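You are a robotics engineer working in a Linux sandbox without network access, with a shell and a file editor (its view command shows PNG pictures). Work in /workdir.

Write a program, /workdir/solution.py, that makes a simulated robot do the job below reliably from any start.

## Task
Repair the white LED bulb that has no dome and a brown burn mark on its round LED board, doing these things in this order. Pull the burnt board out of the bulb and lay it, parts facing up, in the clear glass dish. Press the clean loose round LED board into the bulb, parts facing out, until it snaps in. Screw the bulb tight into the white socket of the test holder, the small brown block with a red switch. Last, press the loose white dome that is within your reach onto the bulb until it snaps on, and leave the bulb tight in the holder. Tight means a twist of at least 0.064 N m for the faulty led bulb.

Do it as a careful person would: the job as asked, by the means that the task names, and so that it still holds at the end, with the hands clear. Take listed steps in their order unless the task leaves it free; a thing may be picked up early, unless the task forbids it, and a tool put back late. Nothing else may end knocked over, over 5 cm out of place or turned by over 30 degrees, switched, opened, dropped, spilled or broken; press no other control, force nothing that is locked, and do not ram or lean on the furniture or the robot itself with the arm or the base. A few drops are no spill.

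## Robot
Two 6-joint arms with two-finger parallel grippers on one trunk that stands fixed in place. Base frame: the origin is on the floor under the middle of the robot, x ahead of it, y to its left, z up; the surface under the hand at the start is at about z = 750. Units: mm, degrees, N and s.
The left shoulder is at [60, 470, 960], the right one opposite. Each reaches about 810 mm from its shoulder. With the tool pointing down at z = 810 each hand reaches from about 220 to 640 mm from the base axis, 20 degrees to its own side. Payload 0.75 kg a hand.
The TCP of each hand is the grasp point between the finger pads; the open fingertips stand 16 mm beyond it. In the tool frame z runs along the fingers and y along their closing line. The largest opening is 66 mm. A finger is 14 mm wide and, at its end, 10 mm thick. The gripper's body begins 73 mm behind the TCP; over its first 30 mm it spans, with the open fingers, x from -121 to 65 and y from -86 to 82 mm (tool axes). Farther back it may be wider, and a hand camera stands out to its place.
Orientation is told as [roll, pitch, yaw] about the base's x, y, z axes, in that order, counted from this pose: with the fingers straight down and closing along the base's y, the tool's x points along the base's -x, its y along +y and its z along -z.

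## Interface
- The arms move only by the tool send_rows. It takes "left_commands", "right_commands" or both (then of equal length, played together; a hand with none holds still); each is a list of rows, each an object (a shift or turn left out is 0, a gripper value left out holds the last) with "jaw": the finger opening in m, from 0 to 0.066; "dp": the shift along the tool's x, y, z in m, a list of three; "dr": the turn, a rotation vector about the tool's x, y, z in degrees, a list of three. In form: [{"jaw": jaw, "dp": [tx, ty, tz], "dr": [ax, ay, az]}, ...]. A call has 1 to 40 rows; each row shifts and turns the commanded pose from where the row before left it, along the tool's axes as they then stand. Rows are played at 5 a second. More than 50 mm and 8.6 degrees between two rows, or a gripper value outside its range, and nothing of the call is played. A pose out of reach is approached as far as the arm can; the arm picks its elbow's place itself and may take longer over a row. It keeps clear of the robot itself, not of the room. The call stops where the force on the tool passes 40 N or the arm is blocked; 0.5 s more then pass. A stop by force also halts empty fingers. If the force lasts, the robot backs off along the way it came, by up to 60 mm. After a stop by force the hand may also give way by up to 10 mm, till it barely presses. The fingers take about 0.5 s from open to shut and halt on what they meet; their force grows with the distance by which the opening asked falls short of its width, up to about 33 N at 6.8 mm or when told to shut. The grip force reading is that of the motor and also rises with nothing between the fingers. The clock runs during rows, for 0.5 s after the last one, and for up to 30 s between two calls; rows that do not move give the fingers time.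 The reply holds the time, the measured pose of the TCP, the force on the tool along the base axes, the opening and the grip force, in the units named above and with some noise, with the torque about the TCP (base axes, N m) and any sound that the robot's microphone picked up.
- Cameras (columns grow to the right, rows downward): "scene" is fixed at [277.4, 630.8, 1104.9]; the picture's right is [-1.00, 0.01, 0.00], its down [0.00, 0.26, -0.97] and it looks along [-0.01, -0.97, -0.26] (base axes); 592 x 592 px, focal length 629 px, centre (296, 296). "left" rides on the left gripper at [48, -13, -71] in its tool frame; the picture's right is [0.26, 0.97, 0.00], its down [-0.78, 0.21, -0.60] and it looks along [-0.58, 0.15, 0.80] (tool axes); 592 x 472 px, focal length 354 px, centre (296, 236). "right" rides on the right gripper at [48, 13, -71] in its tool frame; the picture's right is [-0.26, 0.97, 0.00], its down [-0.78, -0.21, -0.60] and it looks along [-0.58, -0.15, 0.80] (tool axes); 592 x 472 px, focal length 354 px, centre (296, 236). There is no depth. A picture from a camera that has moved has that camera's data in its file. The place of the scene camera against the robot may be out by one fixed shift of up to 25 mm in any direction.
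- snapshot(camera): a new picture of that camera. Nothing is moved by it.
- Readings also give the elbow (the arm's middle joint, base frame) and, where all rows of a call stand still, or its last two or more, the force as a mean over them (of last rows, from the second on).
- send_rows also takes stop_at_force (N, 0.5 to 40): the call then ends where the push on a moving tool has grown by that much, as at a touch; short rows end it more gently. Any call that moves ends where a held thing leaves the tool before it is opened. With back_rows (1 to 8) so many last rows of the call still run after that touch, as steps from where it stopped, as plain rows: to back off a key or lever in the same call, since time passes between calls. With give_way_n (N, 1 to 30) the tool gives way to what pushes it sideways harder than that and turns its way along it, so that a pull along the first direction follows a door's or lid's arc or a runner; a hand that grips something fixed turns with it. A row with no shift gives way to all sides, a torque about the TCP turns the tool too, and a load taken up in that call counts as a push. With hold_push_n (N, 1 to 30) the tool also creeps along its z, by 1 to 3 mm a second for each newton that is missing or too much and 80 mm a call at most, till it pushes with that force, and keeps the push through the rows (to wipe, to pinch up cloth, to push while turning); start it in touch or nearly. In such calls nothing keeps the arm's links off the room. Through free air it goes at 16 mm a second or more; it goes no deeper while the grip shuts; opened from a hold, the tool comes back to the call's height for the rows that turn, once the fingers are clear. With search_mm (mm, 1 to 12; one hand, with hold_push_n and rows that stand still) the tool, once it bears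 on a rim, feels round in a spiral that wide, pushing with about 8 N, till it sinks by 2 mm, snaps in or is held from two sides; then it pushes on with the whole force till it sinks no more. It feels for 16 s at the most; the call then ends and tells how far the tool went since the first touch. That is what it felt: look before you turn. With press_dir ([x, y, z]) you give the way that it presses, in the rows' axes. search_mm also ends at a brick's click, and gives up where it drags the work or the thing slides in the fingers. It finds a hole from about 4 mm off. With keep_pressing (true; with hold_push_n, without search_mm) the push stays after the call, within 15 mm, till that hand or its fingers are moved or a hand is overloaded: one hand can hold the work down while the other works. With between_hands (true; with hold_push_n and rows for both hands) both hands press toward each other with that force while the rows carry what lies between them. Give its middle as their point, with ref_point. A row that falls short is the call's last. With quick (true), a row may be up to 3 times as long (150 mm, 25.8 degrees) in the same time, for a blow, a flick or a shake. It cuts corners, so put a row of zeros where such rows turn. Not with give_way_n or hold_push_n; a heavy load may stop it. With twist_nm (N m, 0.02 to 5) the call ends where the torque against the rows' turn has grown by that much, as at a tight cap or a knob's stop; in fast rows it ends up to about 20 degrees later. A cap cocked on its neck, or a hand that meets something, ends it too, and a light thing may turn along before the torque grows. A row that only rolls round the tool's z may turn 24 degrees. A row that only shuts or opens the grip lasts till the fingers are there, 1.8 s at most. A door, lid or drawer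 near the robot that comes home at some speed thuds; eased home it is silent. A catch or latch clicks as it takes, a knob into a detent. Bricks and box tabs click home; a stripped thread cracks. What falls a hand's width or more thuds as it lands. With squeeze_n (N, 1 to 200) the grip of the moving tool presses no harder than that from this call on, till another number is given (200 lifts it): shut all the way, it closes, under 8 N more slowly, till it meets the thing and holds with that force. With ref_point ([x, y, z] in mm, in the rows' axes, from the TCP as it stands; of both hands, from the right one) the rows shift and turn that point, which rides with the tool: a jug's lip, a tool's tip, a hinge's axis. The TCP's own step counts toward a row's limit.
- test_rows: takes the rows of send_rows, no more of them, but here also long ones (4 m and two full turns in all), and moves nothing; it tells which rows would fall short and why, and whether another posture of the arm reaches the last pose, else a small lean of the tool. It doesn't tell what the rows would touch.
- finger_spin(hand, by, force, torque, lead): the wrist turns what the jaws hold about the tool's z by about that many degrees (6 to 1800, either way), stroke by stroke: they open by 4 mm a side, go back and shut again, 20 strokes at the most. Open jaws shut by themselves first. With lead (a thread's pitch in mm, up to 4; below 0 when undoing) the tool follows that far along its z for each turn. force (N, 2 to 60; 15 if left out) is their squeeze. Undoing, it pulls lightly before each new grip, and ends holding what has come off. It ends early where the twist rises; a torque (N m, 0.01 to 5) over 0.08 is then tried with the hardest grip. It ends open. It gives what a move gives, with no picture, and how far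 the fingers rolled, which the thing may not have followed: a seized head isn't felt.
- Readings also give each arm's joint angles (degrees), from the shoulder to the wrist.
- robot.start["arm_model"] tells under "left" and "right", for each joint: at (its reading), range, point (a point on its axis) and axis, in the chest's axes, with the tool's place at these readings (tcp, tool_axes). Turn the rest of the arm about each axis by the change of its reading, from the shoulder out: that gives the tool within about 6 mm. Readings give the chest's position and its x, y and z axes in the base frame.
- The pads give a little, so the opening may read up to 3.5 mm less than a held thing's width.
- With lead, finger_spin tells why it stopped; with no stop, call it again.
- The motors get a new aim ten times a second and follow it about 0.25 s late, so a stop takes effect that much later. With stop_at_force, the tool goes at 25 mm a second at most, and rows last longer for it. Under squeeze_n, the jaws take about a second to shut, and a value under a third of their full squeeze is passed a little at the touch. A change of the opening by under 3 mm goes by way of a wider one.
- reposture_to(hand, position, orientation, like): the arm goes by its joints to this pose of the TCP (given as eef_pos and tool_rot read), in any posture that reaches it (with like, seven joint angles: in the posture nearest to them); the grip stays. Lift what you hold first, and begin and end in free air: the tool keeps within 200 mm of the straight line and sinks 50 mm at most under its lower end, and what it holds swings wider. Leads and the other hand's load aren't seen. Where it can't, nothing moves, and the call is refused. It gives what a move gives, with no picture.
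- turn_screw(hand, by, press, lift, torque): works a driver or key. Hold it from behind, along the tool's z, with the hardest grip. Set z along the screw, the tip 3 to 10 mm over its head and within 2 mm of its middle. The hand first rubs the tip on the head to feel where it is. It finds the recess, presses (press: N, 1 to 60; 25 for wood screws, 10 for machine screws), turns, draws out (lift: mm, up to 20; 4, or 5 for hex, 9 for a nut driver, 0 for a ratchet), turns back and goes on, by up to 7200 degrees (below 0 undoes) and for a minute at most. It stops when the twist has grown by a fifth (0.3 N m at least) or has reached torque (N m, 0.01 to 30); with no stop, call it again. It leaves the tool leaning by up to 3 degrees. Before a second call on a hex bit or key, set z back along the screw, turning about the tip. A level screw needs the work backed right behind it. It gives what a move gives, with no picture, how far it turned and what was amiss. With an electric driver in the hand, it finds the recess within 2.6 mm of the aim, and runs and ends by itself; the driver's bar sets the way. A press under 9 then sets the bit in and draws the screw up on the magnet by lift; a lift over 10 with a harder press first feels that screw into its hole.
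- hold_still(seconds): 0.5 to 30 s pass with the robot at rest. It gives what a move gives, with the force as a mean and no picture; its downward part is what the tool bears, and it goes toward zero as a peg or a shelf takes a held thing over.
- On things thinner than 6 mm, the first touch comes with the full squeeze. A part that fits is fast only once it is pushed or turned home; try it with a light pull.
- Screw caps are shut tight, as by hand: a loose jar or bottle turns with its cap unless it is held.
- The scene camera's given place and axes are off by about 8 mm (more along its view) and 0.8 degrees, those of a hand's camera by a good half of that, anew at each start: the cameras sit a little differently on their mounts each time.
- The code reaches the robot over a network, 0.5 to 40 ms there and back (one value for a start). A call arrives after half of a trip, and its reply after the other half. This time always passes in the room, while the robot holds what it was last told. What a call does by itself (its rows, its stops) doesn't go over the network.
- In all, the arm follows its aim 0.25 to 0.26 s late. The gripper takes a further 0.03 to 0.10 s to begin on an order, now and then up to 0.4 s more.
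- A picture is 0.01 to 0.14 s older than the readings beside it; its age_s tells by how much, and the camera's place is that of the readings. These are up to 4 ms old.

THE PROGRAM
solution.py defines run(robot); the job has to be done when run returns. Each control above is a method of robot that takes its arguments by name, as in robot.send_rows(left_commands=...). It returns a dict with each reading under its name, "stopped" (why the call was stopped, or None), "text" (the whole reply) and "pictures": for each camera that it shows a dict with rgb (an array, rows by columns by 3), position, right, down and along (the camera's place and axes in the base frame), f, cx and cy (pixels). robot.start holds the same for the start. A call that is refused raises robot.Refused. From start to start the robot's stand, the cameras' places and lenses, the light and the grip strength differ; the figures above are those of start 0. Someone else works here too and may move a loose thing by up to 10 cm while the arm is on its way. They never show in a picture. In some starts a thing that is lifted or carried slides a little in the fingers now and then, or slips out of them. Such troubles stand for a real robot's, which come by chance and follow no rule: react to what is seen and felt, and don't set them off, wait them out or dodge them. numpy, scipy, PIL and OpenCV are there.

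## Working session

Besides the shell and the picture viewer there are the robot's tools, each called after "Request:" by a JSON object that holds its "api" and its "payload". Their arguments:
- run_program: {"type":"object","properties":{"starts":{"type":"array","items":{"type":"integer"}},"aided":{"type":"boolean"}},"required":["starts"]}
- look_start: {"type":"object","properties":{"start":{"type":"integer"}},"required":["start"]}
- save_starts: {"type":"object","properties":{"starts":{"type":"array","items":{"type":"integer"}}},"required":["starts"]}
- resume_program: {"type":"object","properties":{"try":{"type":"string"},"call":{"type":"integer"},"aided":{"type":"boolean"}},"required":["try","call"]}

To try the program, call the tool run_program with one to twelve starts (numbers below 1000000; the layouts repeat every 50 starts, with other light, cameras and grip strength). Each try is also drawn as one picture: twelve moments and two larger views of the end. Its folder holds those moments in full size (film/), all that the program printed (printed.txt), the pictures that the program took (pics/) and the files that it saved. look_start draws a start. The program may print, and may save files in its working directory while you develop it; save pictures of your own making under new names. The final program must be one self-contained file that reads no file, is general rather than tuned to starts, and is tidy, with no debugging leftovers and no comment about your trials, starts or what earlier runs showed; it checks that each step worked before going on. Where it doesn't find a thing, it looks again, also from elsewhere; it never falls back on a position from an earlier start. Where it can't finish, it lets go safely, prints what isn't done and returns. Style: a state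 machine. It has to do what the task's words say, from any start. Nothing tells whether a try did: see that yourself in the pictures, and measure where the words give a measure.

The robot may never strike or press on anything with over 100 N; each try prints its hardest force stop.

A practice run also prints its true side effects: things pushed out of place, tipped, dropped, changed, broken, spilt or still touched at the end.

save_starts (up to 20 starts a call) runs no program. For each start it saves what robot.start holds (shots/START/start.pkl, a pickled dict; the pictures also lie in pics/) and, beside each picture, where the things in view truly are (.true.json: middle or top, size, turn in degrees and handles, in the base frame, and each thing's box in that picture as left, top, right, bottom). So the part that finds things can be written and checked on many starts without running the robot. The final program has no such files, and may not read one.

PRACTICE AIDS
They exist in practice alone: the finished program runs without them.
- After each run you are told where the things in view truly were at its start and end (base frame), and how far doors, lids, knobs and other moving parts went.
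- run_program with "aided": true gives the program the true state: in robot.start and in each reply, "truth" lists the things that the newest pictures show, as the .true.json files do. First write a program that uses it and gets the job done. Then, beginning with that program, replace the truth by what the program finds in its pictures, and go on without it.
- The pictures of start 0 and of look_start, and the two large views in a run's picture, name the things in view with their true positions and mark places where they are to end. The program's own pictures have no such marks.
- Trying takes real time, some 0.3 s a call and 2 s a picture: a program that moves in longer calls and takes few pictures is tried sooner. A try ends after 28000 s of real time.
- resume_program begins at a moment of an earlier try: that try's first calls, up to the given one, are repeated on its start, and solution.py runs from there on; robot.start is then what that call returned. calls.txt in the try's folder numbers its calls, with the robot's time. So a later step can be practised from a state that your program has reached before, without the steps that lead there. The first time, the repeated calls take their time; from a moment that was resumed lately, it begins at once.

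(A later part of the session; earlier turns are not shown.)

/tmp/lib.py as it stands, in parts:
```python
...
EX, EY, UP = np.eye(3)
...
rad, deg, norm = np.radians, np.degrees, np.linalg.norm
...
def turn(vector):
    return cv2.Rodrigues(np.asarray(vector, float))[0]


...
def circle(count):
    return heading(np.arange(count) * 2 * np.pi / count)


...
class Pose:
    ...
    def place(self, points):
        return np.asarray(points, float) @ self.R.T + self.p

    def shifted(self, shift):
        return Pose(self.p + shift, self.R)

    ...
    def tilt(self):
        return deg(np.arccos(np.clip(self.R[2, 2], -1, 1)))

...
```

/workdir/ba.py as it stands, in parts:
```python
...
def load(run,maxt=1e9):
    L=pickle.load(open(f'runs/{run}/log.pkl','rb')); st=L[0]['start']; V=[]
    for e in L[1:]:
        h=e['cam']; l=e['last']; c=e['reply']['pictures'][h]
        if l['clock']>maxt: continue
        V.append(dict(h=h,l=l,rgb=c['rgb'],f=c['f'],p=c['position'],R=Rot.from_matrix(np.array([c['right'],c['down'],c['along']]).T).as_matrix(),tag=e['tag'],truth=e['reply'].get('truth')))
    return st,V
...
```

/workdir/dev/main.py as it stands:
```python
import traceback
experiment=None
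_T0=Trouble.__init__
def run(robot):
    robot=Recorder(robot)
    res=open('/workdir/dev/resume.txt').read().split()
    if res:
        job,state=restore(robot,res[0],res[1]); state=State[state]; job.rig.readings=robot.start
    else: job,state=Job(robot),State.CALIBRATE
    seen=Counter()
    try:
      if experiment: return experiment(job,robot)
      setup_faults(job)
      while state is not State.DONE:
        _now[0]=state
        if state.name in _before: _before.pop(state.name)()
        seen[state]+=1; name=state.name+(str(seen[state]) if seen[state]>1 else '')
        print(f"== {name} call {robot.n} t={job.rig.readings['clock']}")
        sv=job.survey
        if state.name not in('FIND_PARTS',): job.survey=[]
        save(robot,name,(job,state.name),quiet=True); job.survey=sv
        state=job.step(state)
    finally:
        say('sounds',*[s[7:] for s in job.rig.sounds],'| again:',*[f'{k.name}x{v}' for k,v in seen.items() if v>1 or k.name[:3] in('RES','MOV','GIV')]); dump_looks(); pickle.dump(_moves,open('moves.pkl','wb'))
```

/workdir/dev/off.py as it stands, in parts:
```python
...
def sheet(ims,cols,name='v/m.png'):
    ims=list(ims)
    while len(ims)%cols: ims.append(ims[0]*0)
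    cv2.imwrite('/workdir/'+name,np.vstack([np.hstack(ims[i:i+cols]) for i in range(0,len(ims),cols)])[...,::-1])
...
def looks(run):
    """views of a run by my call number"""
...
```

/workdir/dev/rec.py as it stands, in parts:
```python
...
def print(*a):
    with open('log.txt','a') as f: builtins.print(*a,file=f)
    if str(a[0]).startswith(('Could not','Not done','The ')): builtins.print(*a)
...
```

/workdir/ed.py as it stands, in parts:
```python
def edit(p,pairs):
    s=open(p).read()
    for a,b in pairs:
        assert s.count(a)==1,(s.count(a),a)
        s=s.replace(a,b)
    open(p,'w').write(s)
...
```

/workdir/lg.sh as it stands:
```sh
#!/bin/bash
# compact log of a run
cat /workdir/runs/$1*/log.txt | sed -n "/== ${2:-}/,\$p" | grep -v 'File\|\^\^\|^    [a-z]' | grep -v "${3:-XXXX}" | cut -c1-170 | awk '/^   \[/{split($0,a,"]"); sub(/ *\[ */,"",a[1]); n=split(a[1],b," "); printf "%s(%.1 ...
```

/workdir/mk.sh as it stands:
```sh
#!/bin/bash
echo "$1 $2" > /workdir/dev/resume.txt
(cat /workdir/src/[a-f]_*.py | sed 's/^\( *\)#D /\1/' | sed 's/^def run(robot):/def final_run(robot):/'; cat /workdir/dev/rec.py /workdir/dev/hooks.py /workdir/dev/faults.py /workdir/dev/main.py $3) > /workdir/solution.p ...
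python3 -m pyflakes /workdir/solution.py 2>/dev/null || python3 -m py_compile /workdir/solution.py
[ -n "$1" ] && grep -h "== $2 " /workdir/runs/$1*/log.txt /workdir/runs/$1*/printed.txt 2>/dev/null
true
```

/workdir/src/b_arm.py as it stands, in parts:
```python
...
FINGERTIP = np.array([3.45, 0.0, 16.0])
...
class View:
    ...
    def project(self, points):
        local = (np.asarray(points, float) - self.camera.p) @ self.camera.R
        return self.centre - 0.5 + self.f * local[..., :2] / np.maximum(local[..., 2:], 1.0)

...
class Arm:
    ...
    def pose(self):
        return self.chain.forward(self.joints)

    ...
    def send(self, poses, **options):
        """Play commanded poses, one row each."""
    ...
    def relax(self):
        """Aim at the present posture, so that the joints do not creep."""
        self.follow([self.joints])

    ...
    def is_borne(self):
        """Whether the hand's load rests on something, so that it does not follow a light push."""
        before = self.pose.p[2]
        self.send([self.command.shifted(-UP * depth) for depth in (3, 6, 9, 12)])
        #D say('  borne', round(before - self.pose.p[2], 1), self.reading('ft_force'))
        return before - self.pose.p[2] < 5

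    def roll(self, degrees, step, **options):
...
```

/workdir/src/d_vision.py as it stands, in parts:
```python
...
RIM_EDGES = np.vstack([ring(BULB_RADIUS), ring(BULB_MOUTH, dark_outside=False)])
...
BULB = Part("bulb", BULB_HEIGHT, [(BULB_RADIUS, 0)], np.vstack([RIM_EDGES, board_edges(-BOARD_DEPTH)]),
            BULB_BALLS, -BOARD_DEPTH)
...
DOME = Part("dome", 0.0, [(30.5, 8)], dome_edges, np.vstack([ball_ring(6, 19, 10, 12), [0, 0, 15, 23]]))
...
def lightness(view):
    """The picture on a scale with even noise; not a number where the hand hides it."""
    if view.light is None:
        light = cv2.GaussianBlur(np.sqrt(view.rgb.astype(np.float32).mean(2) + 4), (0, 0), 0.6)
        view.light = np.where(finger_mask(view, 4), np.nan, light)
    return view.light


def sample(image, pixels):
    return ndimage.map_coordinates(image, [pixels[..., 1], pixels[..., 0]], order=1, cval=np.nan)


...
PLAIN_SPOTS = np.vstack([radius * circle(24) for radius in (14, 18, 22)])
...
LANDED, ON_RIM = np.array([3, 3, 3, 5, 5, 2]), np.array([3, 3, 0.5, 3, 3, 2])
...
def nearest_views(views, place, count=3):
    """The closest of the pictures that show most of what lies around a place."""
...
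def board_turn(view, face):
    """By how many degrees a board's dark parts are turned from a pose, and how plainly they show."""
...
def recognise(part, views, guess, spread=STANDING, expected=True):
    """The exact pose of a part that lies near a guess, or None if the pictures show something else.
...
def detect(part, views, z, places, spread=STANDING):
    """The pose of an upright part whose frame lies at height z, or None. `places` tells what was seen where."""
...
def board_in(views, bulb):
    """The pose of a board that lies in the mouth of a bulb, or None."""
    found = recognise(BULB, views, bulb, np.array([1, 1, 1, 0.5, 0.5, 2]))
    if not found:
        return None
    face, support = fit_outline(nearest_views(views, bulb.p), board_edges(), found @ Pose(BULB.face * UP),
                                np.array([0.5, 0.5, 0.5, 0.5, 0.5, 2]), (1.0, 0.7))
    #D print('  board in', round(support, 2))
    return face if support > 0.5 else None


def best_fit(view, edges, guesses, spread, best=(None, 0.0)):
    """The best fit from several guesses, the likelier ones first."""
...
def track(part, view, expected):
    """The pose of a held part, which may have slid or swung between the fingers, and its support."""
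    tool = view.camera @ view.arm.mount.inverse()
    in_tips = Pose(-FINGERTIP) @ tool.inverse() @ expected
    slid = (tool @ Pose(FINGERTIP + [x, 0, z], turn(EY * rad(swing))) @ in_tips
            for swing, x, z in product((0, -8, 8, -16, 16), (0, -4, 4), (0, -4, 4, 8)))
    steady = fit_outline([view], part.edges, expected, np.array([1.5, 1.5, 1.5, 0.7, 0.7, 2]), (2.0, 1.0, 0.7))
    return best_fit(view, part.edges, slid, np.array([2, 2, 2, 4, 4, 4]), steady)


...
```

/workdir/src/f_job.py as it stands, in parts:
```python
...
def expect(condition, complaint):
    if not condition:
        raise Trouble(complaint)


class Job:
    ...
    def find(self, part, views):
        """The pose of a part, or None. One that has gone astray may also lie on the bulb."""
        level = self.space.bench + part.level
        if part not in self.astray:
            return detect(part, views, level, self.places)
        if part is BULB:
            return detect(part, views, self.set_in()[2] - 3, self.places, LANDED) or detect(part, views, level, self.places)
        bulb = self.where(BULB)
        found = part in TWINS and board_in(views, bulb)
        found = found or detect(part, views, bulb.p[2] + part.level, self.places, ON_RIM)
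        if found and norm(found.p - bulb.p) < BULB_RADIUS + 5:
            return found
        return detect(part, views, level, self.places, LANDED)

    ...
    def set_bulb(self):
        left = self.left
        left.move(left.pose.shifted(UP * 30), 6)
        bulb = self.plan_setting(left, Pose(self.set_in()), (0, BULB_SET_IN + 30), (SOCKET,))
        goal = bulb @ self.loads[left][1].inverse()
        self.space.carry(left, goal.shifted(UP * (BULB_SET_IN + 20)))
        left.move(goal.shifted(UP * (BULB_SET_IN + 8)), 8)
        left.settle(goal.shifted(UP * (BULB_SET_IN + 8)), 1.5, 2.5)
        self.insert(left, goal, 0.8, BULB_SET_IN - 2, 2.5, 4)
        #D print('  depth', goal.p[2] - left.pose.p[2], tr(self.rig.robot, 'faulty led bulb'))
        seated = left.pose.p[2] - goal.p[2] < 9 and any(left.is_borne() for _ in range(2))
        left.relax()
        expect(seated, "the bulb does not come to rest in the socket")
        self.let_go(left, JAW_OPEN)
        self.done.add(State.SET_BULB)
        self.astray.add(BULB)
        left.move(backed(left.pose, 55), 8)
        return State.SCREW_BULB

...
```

```bash
cd /workdir && ./lg.sh 059 PRESS_BOARD | head -120; grep -h 'board in' runs/05[2-9]*/log.txt | tr '\n' ' '; cat t.py | head -30
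```

```text
== PRESS_BOARD call 331 t=299.2
  choose right [410.3  38.7 842.4] side -84 lean 27>-79 gap 14 term 2 pose 0 q [ 49.  62.  45.  25.  58. -58.]
FAULT dropped clean board at [390.8 -29.7 871. ]
Could not press the clean board into the bulb: lost.
== RECOVER5 call 335 t=304.0
The clean board has slipped out of the right hand.
== PICK_CLEAN2 call 340 t=310.2
  choose right [289.7  -3.1 998. ] side -160 lean 20>-160 gap 115 term 2 pose 0 q [ 70.  35.  60. -16.  72.  53.]
searched clean board 1 [-14.9 -47.4 -71.8] 0
  choose right [409.1 -54.5 811.9] side -77 lean 26>-77 gap 27 term 3 pose 1 q [ 42.  52.  70.  30.  49. -79.]
  descend right 1 [-1.1  0.3 -0.1] elbow 68 bias [ 12.  10. -24. -10.   9.  31.]
  descend right 5 [ 0.2  0.7 -0.1] elbow 68 bias [ 11.  12. -32.  24.  36. -21.]
  load [-0.6 -0.  -0.2] [-0.1  0.2  0. ] w 7.0 sup 0.86
  choose right [384.4 -60.9 771.6] side -77 lean 26>-76 gap 29 term 8 pose 0 q [ 43.  53.  77.  34.  42. -84.]
21.4(6.8) 18.6(1.5) 15.1(1.4) 10.5(2.1) 8.2(0.8) 5.3(0.9) 3.(1.0) 0.9(2.2) -0.4(0.1) -0.6(0.7) -0.7(1.1) -0.7(2.5) -0.7(2.6) -0.9(2.3) 
  bulb [421.6  43.5 824.8] [ 2.7 -2.2] sup 0.81 free [ 0.  -0.   0.1] [ 2.7 -2.2] before [ 2.4 -1.4] faubulb=[422.0, 49.0, 789.0] t4 y-88.0
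  choose right [405.5 -87.5 809.8] side -77 lean 26>-77 gap 30 term 8 pose 1 q [ 39.  48.  78.  33.  47. -85.]
  descend right 1 [ 0.5 -0.  -0.5] elbow 75 bias [-11.   6.  -3.  59.  -6. -38.]
  descend right 5 [ 0.3 -0.4 -0.7] elbow 76 bias [ -2.   7.  22.  41.   3. -59.]
  load [-0.8  0.2 -0.5] [-0.1  0.2 -0. ] w 7.0 sup 1.0
== PRESS_BOARD2 call 399 t=363.0
  choose right [411.6  36.5 843.6] side -75 lean 29>-70 gap 18 term 2 pose 0 q [ 47.  64.  40.  28.  64. -68.]
  descend right 2 [ 0.3 -0.4 -1.2] elbow 41 bias [ -2.   1. -11.  15.   6.   8.]
  load [ 0.   0.1 -0. ] [-0.  0.  0.] w 7.0 sup 0.96
11.2(0.6) 7.1(1.7) 7.1(1.6) 7.3(1.1) 6.8(0.3) 6.7(0.8) 5.5(0.5) 3.4(1.0) 3.(0.9) 1.8(0.8) 0.7(0.6) -0.8(0.4) 
  bulb [421.3  43.4 824. ] [ 2.7 -2.7] sup 0.96 free [-0.   0.  -0.1] [ 2.8 -2.8] before [ 2.6 -2.4] faubulb=[422.0, 50.0, 788.0] t4 y-88.0
  board in 0.94
== SET_BULB call 425 t=386.1
  choose left [590.9 246.6 817.4] side 129 lean 69>134 gap 33 term 5 pose 0 q [-13.  54.  93.  48. -44. -24.]
  descend left 1 [-0.6 -0.4 -0.6] elbow 94 bias [-12.  -3. -13. -39.  -7.   1.]
27.6(0.8) 26.(1.3) 21.7(0.7) 21.(0.6) 19.5(0.9) 18.2(0.6) 16.7(0.7) 14.8(0.6) 12.5(0.8) 11.7(0.4) 10.7(0.8) 8.7(1.3) 4.4(1.1) 1.5(0.1) -1.1(1.7) -1.2(1.7) 
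  depth 1.1942863680058053 faubulb=[597.0, 250.0, 818.0] t0 y-66.0
  borne 0.6 [-26.9, 11.1, 19.6]
== SCREW_BULB call 449 t=410.7
  in socket [ 1.   0.2 -0.9] [0.2 0.1] faubulb=[597.0, 250.0, 818.0] t0 y-66.0
  descend left 3 [0.5 0.3 0.3] elbow 48 bias [-7. 12. 11. -3.  0. -9.]
  descend left 0 [0.5 0.3 0.8] elbow 47 bias [ -7.   1. -13.  -3.   2.  -9.]
stroke: the bulb turned 105 degrees, twist 0.00 N m -171.0
  descend left 0 [-0.5  0.1  0. ] elbow 47 bias [ -7.  -2. -13.  -3.  25.  21.]
stroke: the bulb turned 107 degrees, twist 0.00 N m 82.0
  descend left 0 [ 0.7  0.7 -0.6] elbow 47 bias [ -3.  -2.   2. -13.  25.  13.]
stroke: the bulb turned 111 degrees, twist 0.00 N m -25.0
  descend left 1 [ 0.7  0.7 -0.9] elbow 47 bias [ -0.  -2.  32.  26. -12. -30.]
stroke: the bulb turned 105 degrees, twist 0.00 N m -134.0
  descend left 0 [-0.6 -0.5 -0.2] elbow 47 bias [ -1.   5.  32. -24. -12.   7.]
stroke: the bulb turned 103 degrees, twist 0.00 N m 123.0
  descend left 4 [-0.7  0.7 -1.3] elbow 47 bias [ -1.   5.   4.  22.  -3. -14.]
stroke: the bulb turned 24 degrees, twist 0.20 N m 99.0
  descend left 0 [-0.6 -0.3  0.2] elbow 47 bias [  2.  -6.  40.   2. -22.  -6.]
stroke: the bulb turned -2 degrees, twist 0.34 N m 99.0
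  tight [ 0.9  0.1 -6.5] faubulb=[597.0, 250.0, 812.0] t0 y99.0
== PICK_DOME call 535 t=504.2
  choose left [590.8 242.7 866.2] side -0 lean 12>180 gap 50 term 4 pose 0 q [-25.  55.  50.   6.  65. 153.]
  choose left [399.3 163.3 829.9] side -0 lean 12>180 gap 49 term 7 pose 1 q [-46.  37.  89.  12.  46. 126.]
  descend left 2 [ 0.5 -0.7  0.7] elbow 90 bias [ 10. -10.  -4.   2.   4.  -7.]
  descend left 7 [ 0.4 -0.3 -1.3] elbow 90 bias [  5.  -1.   4. -13.  -4.  17.]
  load [ 0.4  0.4 -0.1] [ 0.  -0.1  0. ] w 56.0 sup 0.97
== PRESS_DOME call 555 t=521.5
  choose left [590.1 242.2 866.2] side -0 lean 12>179 gap 50 term 4 pose 0 q [-25.  55.  50.   5.  65. 153.]
FAULT dropped dome at [402.  167.7 883.5]
Could not press the dome onto the bulb: lost.
== RECOVER6 call 559 t=526.2
The dome has slipped out of the left hand.
== FIND_SOCKET call 566 t=534.8
  choose left [596.6 242.5 852.7] side 130 lean 10>157 gap 21 term 4 pose 0 q [-23.  57.  47.   0.  65.  27.]
== PICK_DOME2 call 570 t=539.0
  choose left [590.8 242.5 866.3] side -0 lean 12>180 gap 50 term 4 pose 0 q [-25.  55.  50.   6.  65. 153.]
  choose left [416.9 230.6 947.3] side 120 lean 0>-180 gap 145 term 10 pose 0 q [-34.  28.  79.   0.  74.  26.]
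searched dome 1 [-48.9 -20.4   0.4] 1
  choose left [399.  164.3 830.4] side -0 lean 12>180 gap 49 term 10 pose 1 q [-46.  37.  89.  12.  46. 126.]
  descend left 0 [ 0.4 -0.2  0.8] elbow 90 bias [ -7.   5.  19.  36.  -1. -45.]
  descend left 7 [ 0.1 -0.8 -0.4] elbow 90 bias [ -5. -11.  22. -23.   1.  16.]
  load [-0.2  0.2 -0.8] [ 0.  -0.1 -0. ] w 55.9 sup 0.97
== PRESS_DOME2 call 590 t=555.8
  choose left [591.2 242.  867.5] side -0 lean 12>-180 gap 50 term 4 pose 0 q [-25.  55.  50.   6.  65. 153.]
  descend left 2 [ 0.2  1.2 -1.4] elbow 49 bias [  3.  11. -13.  -9.   7.  16.]
  load [-0.1 -0.1 -0.2] [ 0. -0.  0.] w 55.9 sup 0.85
16.1(1.3) 13.6(1.1) 10.6(1.1) 8.4(1.0) 7.6(0.8) 6.8(0.5) 4.2(1.4) 3.9(1.1) 3.5(0.7) 2.9(0.6) 2.4(0.2) 0.8(0.7) 0.7(1.2) 
  dome [0.2 1.  0.7] 0.96
sounds pop thud snap thud snap | again: RECOVERx6 PICK_BURNTx4 LAY_BOARDx4 PICK_CLEANx2 PRESS_BOARDx2 PICK_DOMEx2 PRESS_DOMEx2
Could not lay the burnt board in the dish: lost. Could not lay the burnt board in the dish: lost. Not done: lay the burnt board in the dish. Not done: press the clean board into the bulb. Not done: lay the burnt board in the dish. Not done: press the clean board into the bulb.   board in 0.94   board in 0.86   board in 0.53 Could not lay the burnt board in the dish: the burnt board does not lie in the dish.   board in 0.7 Could not lay the burnt board in the dish: the burnt board does not lie in the dish.   board in 0.52 Could not lay the burnt board in the dish: the burnt board does not lie in the dish. Could not press the clean board into the bulb: lost.   board in 0.94 exec(open('dev/off.py').read())
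ims=[]
for run,lo in(('057_start70',108),('057_start71',115)):
    V=looks(run); k=0
    for n,v in V.items():
        if n>lo and k<4:
            t=v.T['faulty led board']; print(run,n,t['centre'],t['tilt'],t['yaw'],v.T['faulty led bulb']['centre'],v.T['faulty led bulb']['tilt']); k+=1
            c=np.array(t['centre'])-[3,3,5]; ims.append(zoom(v,c,60*v.f/norm(c-v.camera.p),300))
sheet(ims,4)
```

```bash
cd /workdir && ./lg.sh 059 LAY_BOARD | head -60; ls runs/059_start71/pics | wc -l; cat dev/hooks.py dev/rec.py
```

```text
== LAY_BOARD call 151 t=136.8
  choose right [ 402.9 -162.4  773.6] side -73 lean 35>-74 gap 49 term 8 pose 0 q [  28.   48.   91.   51.   46. -118.]
  descend right 1 [ 0.7 -0.4 -0.8] elbow 91 bias [  2.   9. -14.  -6.   8.  28.]
  load [ 0.1  0.1 -0.1] [ 0.1 -0.2  0.3] w 7.1 sup 0.95
9.1(2.1) 6.2(0.9) 2.6(0.9) 0.9(0.7) 0.7(0.8) 0.9(1.9) 0.7(2.3) 0.5(2.4) 0.5(2.2) 
  choose right [ 412.7 -183.4  878.4] side -80 lean 0>-180 gap 87 term 10 pose 0 q [ 39.  37.  78.   0.  65. -61.]
  board in 0.53
Could not lay the burnt board in the dish: the burnt board does not lie in the dish.
== RECOVER2 call 175 t=159.2
== PICK_BURNT2 call 179 t=164.4
  choose right [294.4  14.5 994.8] side -160 lean 20>-160 gap 95 term 2 pose 0 q [ 70.  39.  54. -16.  74.  52.]
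searched burnt board 1 [  -5.5 -198.6  -67.5] 1
  choose right [ 426.6 -186.4  813.3] side -70 lean 25>-71 gap 54 term 9 pose 1 q [  27.   43.   86.   32.   52. -103.]
  descend right 0 [-0.6  0.7 -0.4] elbow 88 bias [ 10.   7.  31.  34. -23.  -6.]
  descend right 5 [-0.  -0.8  0.2] elbow 88 bias [ 8. 11. 12. -2. 19. 29.]
  load [0.2 0.6 0.3] [ 0.  -0.1  0. ] w 7.0 sup 1.0
== LAY_BOARD2 call 197 t=180.9
  choose right [ 403.3 -162.2  774.1] side -71 lean 26>-72 gap 51 term 8 pose 0 q [  31.   47.   89.   38.   45. -105.]
  descend right 1 [-0.3  0.2 -0.9] elbow 88 bias [  0.   2.  32.  40. -11.  -3.]
  load [ 0.   0.1 -0.1] [ 0.1 -0.1  0. ] w 7.0 sup 1.0
9.(1.5) 5.6(0.6) 3.5(1.0) 2.3(1.3) 0.6(0.4) 0.7(0.6) 0.9(1.5) 0.7(1.6) 0.5(1.6) 
  choose right [ 413.6 -185.1  878.4] side -80 lean 0>-180 gap 87 term 10 pose 0 q [ 39.  37.  79.   0.  65. -61.]
  board in 0.7
Could not lay the burnt board in the dish: the burnt board does not lie in the dish.
== RECOVER3 call 221 t=200.8
== PICK_BURNT3 call 225 t=206.0
  choose right [294.5  14.2 994.9] side -160 lean 20>-160 gap 95 term 2 pose 0 q [ 70.  39.  54. -16.  74.  52.]
searched burnt board 1 [  -4.8 -200.   -67.8] 1
  choose right [ 427.6 -188.   813.2] side -70 lean 25>-71 gap 55 term 9 pose 1 q [  27.   43.   85.   32.   52. -103.]
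  descend right 0 [-0.5  0.8 -0.8] elbow 88 bias [ -3.  15.  27.  39.  -4. -11.]
  descend right 5 [ 0.4  0.2 -0.4] elbow 88 bias [  7.   4.  27.  -5. -19.  -0.]
  load [0.5 0.5 0.1] [ 0.1 -0.1  0. ] w 7.0 sup 1.0
== LAY_BOARD3 call 243 t=222.3
  choose right [ 403.9 -162.8  774.6] side -71 lean 26>-71 gap 51 term 8 pose 0 q [  31.   47.   88.   37.   45. -105.]
  descend right 1 [ 0.1  0.5 -0.9] elbow 88 bias [-12.  17.  12.  49. -10. -10.]
  load [ 0.   0.1 -0.1] [ 0.1 -0.1  0. ] w 7.0 sup 1.0
7.4(0.2) 4.4(0.9) 2.3(1.4) 1.9(1.0) 0.9(1.7) 0.7(1.9) 0.7(0.9) 0.4(0.9) -0.2(1.2) 
  choose right [ 414.  -185.1  878.4] side -80 lean 0>-180 gap 87 term 10 pose 0 q [ 39.  37.  78.   0.  65. -61.]
  board in 0.52
Could not lay the burnt board in the dish: the burnt board does not lie in the dish.
== RECOVER4 call 267 t=242.0
== PICK_BURNT4 call 271 t=247.2
  choose right [295.   14.  995.1] side -160 lean 20>-160 gap 95 term 2 pose 0 q [ 70.  39.  54. -16.  74.  52.]
searched burnt board 1 [  -5.8 -199.3  -68.3] 1
  choose right [ 427.6 -187.3  813. ] side -70 lean 25>-70 gap 54 term 9 pose 1 q [  27.   44.   85.   32.   53. -103.]
  descend right 0 [-0.6  0.3 -0.6] elbow 87 bias [ 10.   7.  36.  22. -21.  -2.]
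  descend right 4 [ 0.4  0.4 -0.7] elbow 87 bias [-6.  6. 25. 38. 18. -3.]
  load [0.  0.8 0. ] [ 0.  -0.1  0. ] w 7.4 sup 0.91
== LAY_BOARD4 call 288 t=262.9
  choose right [ 403.9 -163.6  775.7] side -70 lean 26>-70 gap 52 term 8 pose 0 q [  31.   47.   88.   37.   46. -106.]
  descend right 1 [-0.9 -0.4 -1.9] elbow 88 bias [ -7.   3.  11.  29.  -5. -28.]
  load [ 0.1  0.3 -0.3] [ 0.  -0.2  0.1] w 7.4 sup 0.9
9.2(0.9) 6.2(1.7) 3.(0.3) 0.9(0.9) 0.9(0.3) 0.8(0.6) 0.7(1.0) 0.9(2.3) 
  choose right [ 423.7 -184.2  878.4] side -60 lean 0>-180 gap 87 term 10 pose 0 q [ 38.  38.  76.   0.  66. -82.]
== PICK_CLEAN call 311 t=282.6
  bulb [421.4  43.9 824.5] [ 2.3 -1.4] sup 0.81 free [-0.   0.1 -0.1] [ 2.5 -1.5] before [-0.2  0.1] faubulb=[422.0, 49.0, 789.0] t3 y-88.0
  choose right [405.3 -88.1 810.5] side -73 lean 26>-73 gap 31 term 9 pose 1 q [ 39.  49.  76.  32.  49. -88.]
  descend right 2 [ 0.6 -0.7 -0.8] elbow 76 bias [ 14.   3.  27.   6. -43. -10.]
  descend right 6 [-0.   0.8  0.9] elbow 76 bias [15.  2. 29. -4. -8. 17.]
  load [-0.8  0.6  0.2] [-0.  0. -0.] w 7.4 sup 1.0
104
def _hook(cls,name,after):
    f=getattr(cls,name)
    def g(self,*a,**k):
        r=f(self,*a,**k); after(self,r,*a,**k); return r
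    setattr(cls,name,g)
def _desc(P): 
    z=-P.R[:,2]; return f"{P.p} side {deg(bearing(P.R[:,0])):.0f} lean {deg(np.arccos(z[2])):.0f}>{deg(bearing(z)):.0f}"
import builtins
_gl=[0]
def min(*a,**k):
    if len(a)==1 and isinstance(a[0],list): _gl[0]=a[0]
    return builtins.min(*a,**k)
def _chosen(s,r,arm,o,w,t=(),oa=None):
    g=[(s.clearance(arm,p,w,t,oa),int(np.argmin(_gl[0])),i) for i,p in enumerate(r)]; g=builtins.min(g)
    print('  choose',arm.hand,_desc(r[0]),'gap %.0f term %d pose %d'%g,'q',deg(arm.solve(r[0])).round())
_hook(Space,'choose',_chosen)
_cl=Job.check_load
def _check(s,arm):
    b=s.loads[arm][1]; r=_cl(s,arm); d=b.inverse()@r
    print('  load',d.p,deg(turn_vector(d.R)),'w',arm.width,'sup',round(_last[0],2))
    if norm(d.p)>3.5 or deg(norm(turn_vector(d.R)))>4: say('slid',s.loads[arm][0].name,d.p,deg(turn_vector(d.R)).round())
    return r
Job.check_load=_check
_last=[0]; _tr=track
def track(*a):
    r=_tr(*a); _last[0]=r[1]; return r
_st=Arm.descend
def _settle(s,goal,*a,**k):
    n=s.rig.robot.n; _st(s,goal,*a,**k); n=s.rig.robot.n-n
    print('  descend',s.hand,n,goal.place(FINGERTIP)-s.pose.place(FINGERTIP),'elbow',round(deg(s.joints[2])),'bias',(100*deg(s.bias)).round())
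Arm.descend=_settle
_al=Arm.look
_views=[]
def _look(s,*a,**k):
    v=_al(s,*a,**k); _views.append((s.rig.robot.n,v,dict(s.rig.robot.T))); return v
Arm.look=_look
def dump_looks():
    pickle.dump([dict(n=n,T=T,f=v.f,centre=v.centre,camera=(v.camera.p,v.camera.R),mount=(v.arm.mount.p,v.arm.mount.R),hand=v.arm.hand,joints=v.joints,width=v.width,cover=v.cover) for n,v,T in _views],open('looks.pkl','wb'))
_moves=[]
_ac=Arm.call
def _call(s,control,**k):
    b=s.read_joints(); t=s.rig.readings['clock']
    try: _ac(s,control,**k)
    finally:
        if control=='reposture_to': c=Pose(np.array(k['position']),Rotation.from_euler('xyz',k['orientation'],degrees=True).as_matrix()@TOOL_DOWN)
        else: c=s.command
        a=s.read_joints(); _moves.append((s.rig.robot.n,s.hand,control,len(k.get(s.hand+'_commands',[])),b,s.chain.inverse(c,a),a,s.rig.readings['clock']-t,s.reading('ft_force'),s.reading('moment')))
Arm.call=_call


# ---- development recorder
import pickle, os, glob, sys
np.set_printoptions(precision=1, suppress=True, linewidth=220)
class Recorder:
    def __init__(s, robot): s.r=robot; s.start=robot.start; s.Refused=robot.Refused; s.n=0; s.T={t['name']:t for t in robot.start.get('truth',[])}; s.verbose=False
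    def __getattr__(s, n):
        def f(**k):
            s.n+=1
            r=getattr(s.r,n)(**k); s.T.update({t['name']:t for t in r.get('truth',[])})
            open('replies.txt','a').write(f"#{s.n} {n} { {a:(b if not a.endswith('commands') else len(b)) for a,b in k.items()} }\n{r.get('text','')}\n")
            return r
        return f
class P_(pickle.Pickler):
    def persistent_id(s,o):
        if isinstance(o,Recorder): return 'robot'
        if isinstance(o,Part): return next(k for k,v in globals().items() if v is o)
        if isinstance(o,type) and globals().get(o.__name__) is o and o.__module__==Pose.__module__: return o.__name__
def save(robot,name,obj,quiet=False):
    with open(f'{name}.pkl','wb') as f: P_(f).dump((robot.n,robot.T,obj))
    if not quiet: print('saved',name,'at call',robot.n)
def restore(robot,run,name):
    class U_(pickle.Unpickler):
        def persistent_load(s,i): return robot if i=='robot' else globals()[i]
    robot.n,robot.T,obj=U_(open(glob.glob(f'/workdir/runs/{run}*/{name}.pkl')[0],'rb')).load()
    return obj
def tr(robot,*names):
    return ' '.join(f"{n.split()[0][:3]}{n.split()[-1]}={robot.T[n]['centre']} t{robot.T[n].get('tilt')} y{robot.T[n].get('yaw')}" for n in names if n in robot.T)
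def dump_views(views,table,T,name='views.pkl'):
    pickle.dump(dict(table=table,T=T,views=[dict(rgb=v.rgb,f=v.f,centre=v.centre,camera=(v.camera.p,v.camera.R),mount=(v.arm.mount.p,v.arm.mount.R),hand=v.arm.hand,joints=v.joints,width=v.width) for v in views]),open(name,'wb'))
import builtins
def print(*a):
    with open('log.txt','a') as f: builtins.print(*a,file=f)
    if str(a[0]).startswith(('Could not','Not done','The ')): builtins.print(*a)
def say(*a): print(*a); builtins.print(*a)
```

```bash
cd /workdir && cat > t.py <<'E'
exec(open('dev/off.py').read())
V=looks('059_start71'); print(list(V))
ims=[]
for n in V:
    if 165<n<176 or 210<n<222 or 418<n<426:
        v=V[n]; print(n,v.file); ims.append(v.rgb)
sheet(ims,3)
E
python3 t.py
```

```text
[124, 128, 151, 154, 159, 175, 182, 186, 197, 200, 205, 221, 228, 232, 243, 246, 251, 267, 274, 278, 288, 291, 296, 311, 314, 317, 331, 343, 347, 359, 384, 387, 399, 406, 423, 456, 469, 478, 487, 497, 506, 520, 530, 535, 540, 555, 570, 573, 577, 590, 597, 614]
175 /workdir/runs/059_start71/pics/201_right.png
221 /workdir/runs/059_start71/pics/251_right.png
423 /workdir/runs/059_start71/pics/465_right.png
```

View /workdir/v/m.png

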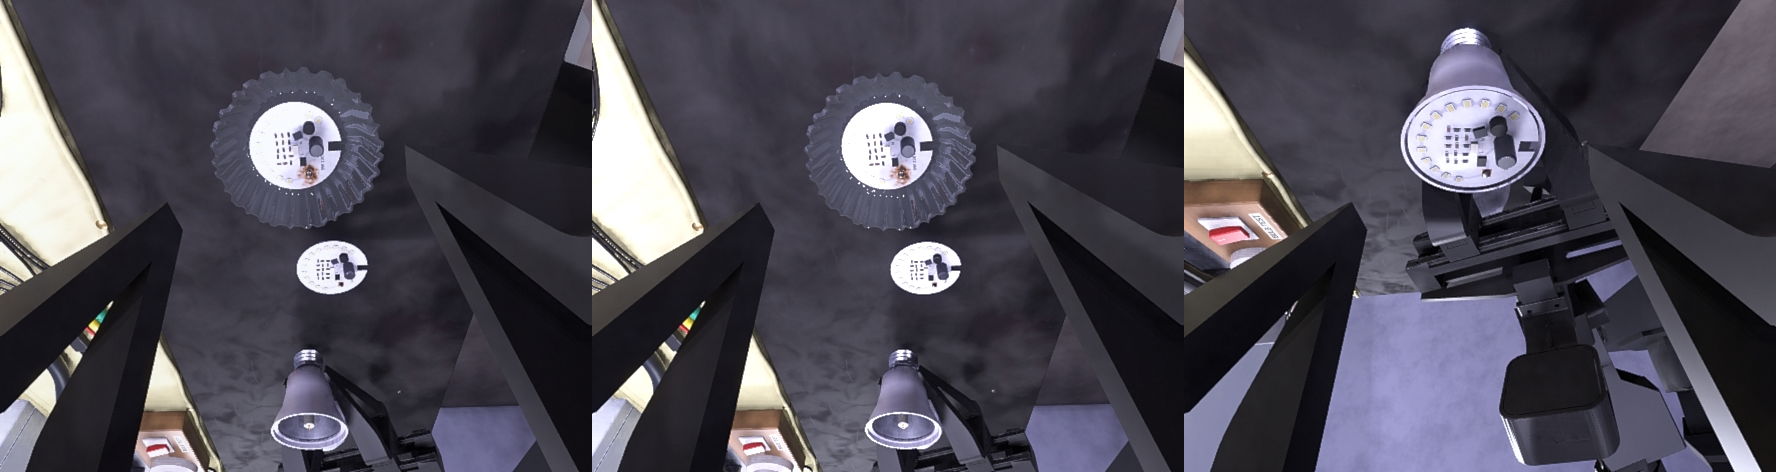

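```bash
cd /workdir && ls runs | tail -20; cat > t.py <<'E'
exec(open('dev/off.py').read())
import os
for d in sorted(glob.glob('runs/05[2-9]*')):
    if not os.path.exists(d+'/looks.pkl'): continue
    run=os.path.basename(d)
    try: V=looks(run)
    except Exception as e: print(run,e); continue
    for n,v in V.items():
        T=v.T
        if 'faulty led bulb' not in T or v.arm.hand!='right': continue
        b=T['faulty led bulb']
        if b['centre'][2]>800 or b.get('tilt',0)>10: continue
        # rim
        guess=np.array(b['centre'])+[0,-5,36.]
        if not nearest_views([v],guess): continue
        best=best_fit(v,RIM_EDGES,(Pose(guess+[x,y,0]) for x in(0,-4,4) for y in (0,-4,4,8)),np.array([3,3,3,3,3,3]))
        if best[1]<0.6: continue
        p=best[0]; face=p@Pose(BULB.face*UP)
        filled=[k for k in T if 'board' in k and norm(np.array(T[k]['centre'])-guess)<15]
        L=lightness(v)**2
        pl=sample(L,v.project(face.place(PLAIN_SPOTS))); rim=sample(L,v.project(p.place(28.2*circle(60))))
        a,pn=board_turn(v,face)
        print(run,n,'dist %.0f'%norm(v.camera.p-p.p),'filled' if filled else 'EMPTY ','plain %.2f'%pn,'ratio %.2f %.2f'%(np.nanmedian(pl)/np.nanpercentile(rim,75),np.nanpercentile(pl,30)/np.nanpercentile(rim,75)), 'bi',bool(board_in([v],p)))
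E
python3 t.py 2>&1 | tail -70
```

```text
051_start53
051_start54
051_start55
051_start56
051_start57
051_start58
051_start59
051_start60
051_start61
051_start62
052_start57
053_start58
054_start54
055_start54
056_start54
057_start70
057_start71
057_start72
058_start72
059_start71
057_start70 222 dist 298 EMPTY  plain 0.03 ratio 0.81 0.48 bi False
057_start70 225 dist 221 EMPTY  plain 0.01 ratio 0.68 0.38 bi False
057_start70 246 dist 298 EMPTY  plain 0.03 ratio 0.83 0.53 bi False
057_start70 249 dist 221 EMPTY  plain 0.02 ratio 0.68 0.38 bi False
057_start71 13 dist 271 filled plain 0.30 ratio 1.07 0.94 bi True
057_start71 23 dist 220 filled plain 0.17 ratio 1.03 0.97 bi True
057_start71 74 dist 150 filled plain 0.27 ratio 0.98 0.82 bi True
057_start71 82 dist 149 filled plain 0.29 ratio 0.99 0.80 bi True
057_start71 87 dist 148 filled plain 0.27 ratio 1.00 0.86 bi True
057_start71 91 dist 147 filled plain 0.27 ratio 0.99 0.81 bi True
057_start71 93 dist 147 filled plain 0.27 ratio 1.00 0.89 bi True
057_start71 124 dist 298 filled plain 0.42 ratio 1.16 1.07 bi True
057_start71 128 dist 152 filled plain 0.14 ratio 1.00 0.86 bi True
057_start71 152 dist 303 filled plain 0.42 ratio 1.16 1.08 bi True
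057_start71 156 dist 152 filled plain 0.21 ratio 0.98 0.86 bi True
057_start71 159 dist 164 filled plain 0.25 ratio 0.99 0.81 bi True
057_start71 184 dist 305 filled plain 0.42 ratio 1.14 1.06 bi True
057_start71 188 dist 157 filled plain 0.24 ratio 0.99 0.89 bi True
057_start71 191 dist 164 filled plain 0.26 ratio 0.99 0.78 bi True
057_start71 214 dist 306 filled plain 0.43 ratio 1.15 1.06 bi True
057_start71 218 dist 157 filled plain 0.24 ratio 0.98 0.89 bi True
057_start71 221 dist 164 filled plain 0.26 ratio 1.00 0.77 bi True
057_start71 239 dist 306 filled plain 0.43 ratio 1.13 1.06 bi True
057_start71 243 dist 156 filled plain 0.25 ratio 0.99 0.87 bi True
057_start71 246 dist 164 filled plain 0.26 ratio 1.00 0.80 bi True
057_start71 273 dist 307 filled plain 0.42 ratio 1.15 1.07 bi True
057_start71 277 dist 156 filled plain 0.24 ratio 1.00 0.93 bi True
057_start71 280 dist 165 filled plain 0.26 ratio 1.00 0.79 bi True
057_start72 7 dist 237 filled plain 0.36 ratio 1.03 1.02 bi True
057_start72 13 dist 243 filled plain 0.22 ratio 1.08 0.98 bi True
057_start72 23 dist 207 filled plain 0.26 ratio 1.06 0.97 bi True
057_start72 77 dist 150 filled plain 0.30 ratio 0.95 0.77 bi True
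057_start72 86 dist 149 filled plain 0.29 ratio 0.96 0.76 bi True
057_start72 90 dist 149 filled plain 0.29 ratio 0.93 0.75 bi True
057_start72 94 dist 148 filled plain 0.28 ratio 0.94 0.76 bi True
057_start72 96 dist 148 filled plain 0.28 ratio 0.94 0.76 bi True
057_start72 152 dist 305 EMPTY  plain 0.08 ratio 0.54 0.48 bi True
057_start72 155 dist 149 EMPTY  plain 0.02 ratio 0.43 0.38 bi False
057_start72 198 dist 149 filled plain 0.31 ratio 0.99 0.84 bi True
058_start72 262 dist 148 filled plain 0.31 ratio 0.97 0.83 bi True
058_start72 270 dist 147 filled plain 0.33 ratio 0.99 0.89 bi True
058_start72 275 dist 147 filled plain 0.34 ratio 0.96 0.88 bi True
058_start72 279 dist 146 filled plain 0.35 ratio 0.98 0.88 bi True
058_start72 338 dist 145 filled plain 0.30 ratio 1.00 0.85 bi True
058_start72 347 dist 145 filled plain 0.30 ratio 1.01 0.86 bi True
058_start72 352 dist 145 filled plain 0.30 ratio 0.99 0.84 bi True
058_start72 356 dist 144 filled plain 0.31 ratio 1.00 0.86 bi True
058_start72 412 dist 146 filled plain 0.29 ratio 1.01 0.89 bi True
058_start72 423 dist 146 filled plain 0.31 ratio 1.00 0.87 bi True
058_start72 428 dist 145 filled plain 0.32 ratio 0.97 0.86 bi True
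058_start72 432 dist 144 filled plain 0.31 ratio 0.96 0.84 bi True
059_start71 124 dist 296 filled plain 0.45 ratio 1.15 1.09 bi True
059_start71 128 dist 149 filled plain 0.25 ratio 0.88 0.54 bi True
059_start71 175 dist 307 EMPTY  plain 0.08 ratio 0.51 0.45 bi False
059_start71 182 dist 298 EMPTY  plain 0.01 ratio 0.44 0.39 bi False
059_start71 186 dist 308 EMPTY  plain 0.01 ratio 1.00 0.92 bi False
059_start71 221 dist 309 EMPTY  plain 0.08 ratio 0.51 0.46 bi False
059_start71 228 dist 295 EMPTY  plain 0.01 ratio 0.42 0.36 bi False
059_start71 232 dist 308 EMPTY  plain 0.05 ratio 0.94 0.87 bi False
059_start71 267 dist 309 EMPTY  plain 0.06 ratio 0.50 0.45 bi False
059_start71 274 dist 298 EMPTY  plain 0.01 ratio 0.41 0.37 bi False
059_start71 278 dist 307 EMPTY  plain 0.06 ratio 1.00 0.93 bi False
059_start71 311 dist 307 EMPTY  plain 0.04 ratio 0.53 0.49 bi False
059_start71 314 dist 147 EMPTY  plain 0.01 ratio 0.41 0.39 bi False
059_start71 317 dist 208 EMPTY  plain 0.07 ratio 0.87 0.75 bi False
059_start71 343 dist 305 EMPTY  plain 0.02 ratio 0.42 0.38 bi False
059_start71 347 dist 176 EMPTY  plain 0.06 ratio 0.78 0.63 bi False
059_start71 384 dist 145 EMPTY  plain 0.03 ratio 0.45 0.41 bi False
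059_start71 387 dist 208 EMPTY  plain 0.01 ratio 0.83 0.73 bi False
059_start71 423 dist 148 filled plain 0.30 ratio 0.94 0.82 bi True
```

```bash
cd /workdir && grep -n -B6 -A3 'borne\|Could not set' runs/058_start72/log.txt | cut -c1-170 | head -120; grep -n -A14 'stopped' runs/058_start72/replies.txt | grep -i 'stopp\|left_eef\|left_ft' | head -20
```

```text
16-   [-0.7 -0.1  3.1] pressed 0.1 F [-7.6, 0.9, 6.3] ang 0.1
17-   [-0.4 -0.4  0.9] pressed 0.9 F [-10.2, 0.0, 7.9] ang 0.3
18-   [-0.3  0.4 -2.4] pressed 0.6 F [-9.3, -0.6, 7.4] ang 0.1
19-   [ 0.3 -0.  -3.5] pressed 2.5 F [-9.0, 2.0, 9.0] ang 0.4
20-   [-0.3 -0.3 -6.3] pressed 2.7 F [-9.3, 1.0, 5.8] ang 0.2
21-  depth 6.24678145480425 faubulb=[486.0, 280.0, 813.0] t3 y-87.0
22:  borne 13.2 [-9.4, -0.1, 7.1]
23:  borne 12.3 [-9.5, 0.2, 8.4]
24:Could not set the bulb in the socket: the bulb does not come to rest in the socket.
25-== RECOVER call 224 t=204.6
26-  choose left [363.2  56.6 790.9] side 124 lean 67>124 gap 16 term 7 pose 0 q [-53.  50. 111.   4. -49.  -1.]
27-   [-0.9 -0.2 15.3] pressed 0.0 F [-3.6, 3.3, 0.3] ang 0.3
--
67-   [-0.2 -0.8  6.4] pressed 0.2 F [-11.3, 2.6, 6.9] ang 0.3
68-   [-0.   0.1  4. ] pressed 0.7 F [-4.4, 1.4, 7.8] ang 0.3
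69-   [0.6 0.8 0.5] pressed 0.2 F [-7.4, 2.9, 7.9] ang 0.4
70-   [ 0.4  0.2 -1.3] pressed 1.5 F [-11.0, 1.7, 8.8] ang 0.8
71-   [ 0.8  0.1 -1.5] pressed 4.2 F [-6.8, 6.3, 11.9] ang 0.9
72-  depth 1.6117537026949549 faubulb=[547.0, 250.0, 818.0] t0 y-60.0
73:Could not set the bulb in the socket: the left hand was stopped in row 4 (left hand): the force on the tool passed its limit at 40 N (the readings are from after the s
74-== RECOVER2 call 304 t=279.8
75-  choose left [363.1  55.8 789.4] side 126 lean 66>123 gap 15 term 7 pose 0 q [-52.  50. 111.   6. -47.  -3.]
76-   [ 2.2 -1.6 14.5] pressed 0.0 F [-1.2, 1.0, -2.8] ang 0.3
--
110-   [-0.2 -0.4  8.7] pressed 1.0 F [-0.7, -1.0, 4.7] ang 0.3
111-   [0.6 0.4 6.2] pressed 1.5 F [-0.7, 0.9, 7.2] ang 0.5
112-   [-1.3 -1.1  3.4] pressed 1.7 F [-10.9, 0.8, 7.9] ang 0.6
113-   [-0.8  0.1  0.1] pressed 1.4 F [-9.7, 2.5, 8.1] ang 0.1
114-   [ 0.7  0.  -1. ] pressed 3.2 F [-16.1, 7.3, 11.4] ang 0.6
115-  depth 1.0420620941938523 faubulb=[547.0, 250.0, 818.0] t0 y-53.0
116:Could not set the bulb in the socket: the left hand was stopped in row 4 (left hand): the force on the tool passed its limit at 40 N (the readings are from after the 
117-== RECOVER3 call 378 t=353.5
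118-  choose left [363.5  55.4 790.3] side 125 lean 66>124 gap 16 term 7 pose 0 q [-53.  50. 111.   4. -47.  -2.]
119-   [ 2.8 -0.3 15.1] pressed 0.0 F [-1.8, 2.2, 0.1] ang 0.8
--
151-   [-0.4  0.1 11.3] pressed 2.8 F [-10.9, 1.7, 7.1] ang 0.4
152-   [1.8 1.5 9.9] pressed 2.9 F [-10.2, 1.7, 7.2] ang 0.6
153-   [ 0.8 -0.2  7.3] pressed 3.3 F [3.8, 0.7, 2.9] ang 0.4
154-   [-1.  -1.   4.6] pressed 3.6 F [-10.6, 0.2, 7.3] ang 0.5
155-   [-0.4 -0.   1.8] pressed 3.8 F [-9.9, 1.8, 7.9] ang 0.3
156-  depth -1.8101889376147255 faubulb=[545.0, 251.0, 820.0] t3 y-44.0
157:  borne 10.5 [-10.2, 3.8, 9.9]
158:  borne 1.2 [-16.4, 6.6, 19.0]
159-== SCREW_BULB call 457 t=433.2
160-  in socket [ 2.3 -1.  -9.9] [-0.2  0. ] faubulb=[549.0, 249.0, 808.0] t0 y-44.0
161-  descend left 0 [-0.2  0.8 -0.5] elbow 67 bias [  8.   8.   9.  -2. -66. -30.]
2060:stopped in row 4 (left hand): the force on the tool passed its limit at 40 N (the readings are from after the stop); the commanded pose is now the measured one
2063-left_eef_pos: [543.0, 259.1, 821.8]
2065-left_ft_force: [-1.1, 1.9, 2.3]
3593:stopped in row 4 (left hand): the force on the tool passed its limit at 40 N (the readings are from after the stop); the commanded pose is now the measured one
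3596-left_eef_pos: [543.3, 258.5, 823.2]
3598-left_ft_force: [-3.6, 2.6, 1.3]
7973:stopped in row 3 (left hand): the torque grew by the amount asked; the commanded pose is now the measured one
7976-left_eef_pos: [546.1, 251.6, 852.8]
7978-left_ft_force: [5.5, -1.8, 1.5]
8243:stopped in row 3 (left hand): the torque grew by the amount asked; the commanded pose is now the measured one
8246-left_eef_pos: [546.5, 249.6, 853.5]
8248-left_ft_force: [-7.8, 2.9, -0.3]
8491:stopped in row 3 (left hand): the torque grew by the amount asked; the commanded pose is now the measured one
8494-left_eef_pos: [546.9, 248.4, 853.4]
8496-left_ft_force: [-1.4, -0.1, -1.1]
```

```bash
cd /workdir && grep -h 'slid' runs/0[45]*/log.txt | head -30; python3 - <<'E'
import pickle,glob
for r in ('051_start56','051_start62','058_start72'):
    try:
        L=pickle.load(open(f'/workdir/runs/{r}/looks.pkl','rb'))
    except Exception as e: print(r,e); continue
    for x in L[-6:]:
        k=[k for k in x['T'] if 'dome' in k]
        print(r,x['n'],[(kk,x['T'][kk]['centre'],x['T'][kk].get('tilt')) for kk in k])
E
for r in 051_start56 051_start62 058_start72; do ./lg.sh $r PICK_DOME 'choose\|descend'; done
```

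```text
slid dome [ 1.2 -1.3  0.3] [-4. -8.  0.]
slid bulb [ 0.9 -0.2 -7.3] [-1. -1. -4.]
slid dome [ 0.7  0.4 -0.2] [ 5. -6.  0.]
slid bulb [ 0.9  0.1 -9.9] [-2. -0. -5.]
slid bulb [ 0.2 -2.  -7.3] [ 1. -1.  0.]
slid dome [1.6 1.6 0.4] [ 1. -9.  0.]
slid dome [-0.5  0.2 -6.2] [ 1. -2.  0.]
051_start56 274 []
051_start56 279 []
051_start56 284 []
051_start56 302 []
051_start56 307 []
051_start56 325 []
051_start62 292 []
051_start62 296 []
051_start62 311 []
051_start62 316 []
051_start62 321 []
051_start62 338 []
058_start72 632 []
058_start72 649 []
058_start72 655 []
058_start72 662 []
058_start72 666 []
058_start72 681 []
== PICK_DOME call 279 t=297.0
  load [ 1.2 -1.3  0.3] [-3.5 -8.3  0.3] w 55.8 sup 0.92
slid dome [ 1.2 -1.3  0.3] [-4. -8.  0.]
== PRESS_DOME call 302 t=318.2
  load [ 0.   0.1 -0.1] [-0. -0.  0.] w 55.8 sup 0.64
16.5(0.9) 15.1(1.1) 11.4(1.6) 10.3(1.1) 7.4(0.5) 5.6(0.9) 3.2(1.5) 3.1(1.3) 3.1(1.0) 3.3(0.7) 2.6(0.4) 1.4(0.5) 1.2(0.6) 1.(0.4) 
  dome [0.1 0.5 0.6] 0.64
sounds ['pop', 'snap', 'snap'] reseats 0
== PICK_DOME call 292 t=309.8
  load [ 0.4 -0.4 -0.5] [ 0.  -0.  -0.1] w 55.9 sup 0.79
== PRESS_DOME call 311 t=327.2
  load [ 0.7  0.4 -0.2] [ 5.5 -5.7  0.5] w 55.9 sup 0.74
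slid dome [ 0.7  0.4 -0.2] [ 5. -6.  0.]
  load [-0.2  0.2  0.1] [ 0. -0. -0.] w 55.9 sup 0.67
17.5(0.8) 14.7(0.9) 12.2(0.6) 10.6(0.6) 9.4(1.2) 6.2(1.5) 5.8(1.6) 5.3(1.3) 5.4(0.6) 3.1(0.6) 2.7(0.6) 0.8(1.0) 0.1(0.8) 
  dome [-0.2 -0.1  0.1] 0.71
sounds ['pop', 'snap', 'snap'] reseats 0
== PICK_DOME call 624 t=595.9
  load [1.6 1.6 0.4] [ 0.9 -8.7  0.2] w 56.4 sup 0.86
slid dome [1.6 1.6 0.4] [ 1. -9.  0.]
== PRESS_DOME call 649 t=615.9
  load [-0.5  0.2 -6.2] [ 1.1 -1.7  0.2] w 55.5 sup 0.64
slid dome [-0.5  0.2 -6.2] [ 1. -2.  0.]
  load [-0.3 -0.1 -0.6] [0.2 0.1 0.4] w 55.5 sup 0.78
  load [0.1 0.  0.3] [-0.  0.  0.] w 55.5 sup 0.73
15.4(0.7) 15.5(0.7) 12.6(0.4) 11.2(0.6) 6.2(1.4) 6.2(1.2) 5.(0.6) 4.9(0.4) 4.6(0.7) 3.7(0.4) 0.8(0.9) 
  dome [0.3 0.1 0.6] 0.84
sounds pop snap snap | again: SET_BULBx4 RECOVERx3 FIND_SOCKETx4 HOLD_BULBx3 SCREW_BULBx2 RESEAT_BULBx1
```

```bash
cd /workdir && cat > /tmp/e.py <<'E'
from ed import *
edit(V,[
("""    found = recognise(BULB, views, bulb, np.array([1, 1, 1, 0.5, 0.5, 2]))
""","""    found = recognise(BULB, views, bulb, np.array([1, 1, 1, 0.5, 0.5, 2]), expected=False)
"""),
("""    slid = (tool @ Pose(FINGERTIP + [x, 0, z], turn(EY * rad(swing))) @ in_tips
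            for swing, x, z in product((0, -8, 8, -16, 16), (0, -4, 4), (0, -4, 4, 8)))
""","""    swings = (0,) if part is DOME else (0, -8, 8, -16, 16)  # The dome's outline hardly shows a tilt.
    slid = (tool @ Pose(FINGERTIP + [x, 0, z], turn(EY * rad(swing))) @ in_tips
            for swing, x, z in product(swings, (0, -4, 4), (0, -4, 4, 8)))
"""),
])
edit(J,[
("detect(part, views, bulb.p[2] + part.level, self.places, ON_RIM)","detect(part, views, bulb.p[2] + part.level, {}, ON_RIM)"),
("""        seated = left.pose.p[2] - goal.p[2] < 9 and any(left.is_borne() for _ in range(2))
        left.relax()
        expect(seated, "the bulb does not come to rest in the socket")
""","""        borne = left.pose.p[2] - goal.p[2] < 9 and any(left.is_borne() for _ in range(3))
        left.relax()
        expect(borne and goal.p[2] - left.pose.p[2] < 14, "the bulb does not come to rest in the socket")
"""),
])
edit(A,[
("""        self.send([self.command.shifted(-UP * depth) for depth in (3, 6, 9, 12)])
""","""        with suppress(Stopped):
            self.send([self.command.shifted(-UP * depth) for depth in (3.5, 7)])
"""),
("        return before - self.pose.p[2] < 5\n","        return before - self.pose.p[2] < 3\n"),
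])
E
python3 /tmp/e.py && echo '{}' > dev/faults.txt && ./mk.sh && cat ed.py
```

```text
def edit(p,pairs):
    s=open(p).read()
    for a,b in pairs:
        assert s.count(a)==1,(s.count(a),a)
        s=s.replace(a,b)
    open(p,'w').write(s)
def between(p,a,b,new):
    s=open(p).read(); i=s.index(a); j=s.index(b,i) if b else len(s); open(p,'w').write(s[:i]+new+s[j:])
J='src/f_job.py'; V='src/d_vision.py'; S='src/e_space.py'; A='src/b_arm.py'
```

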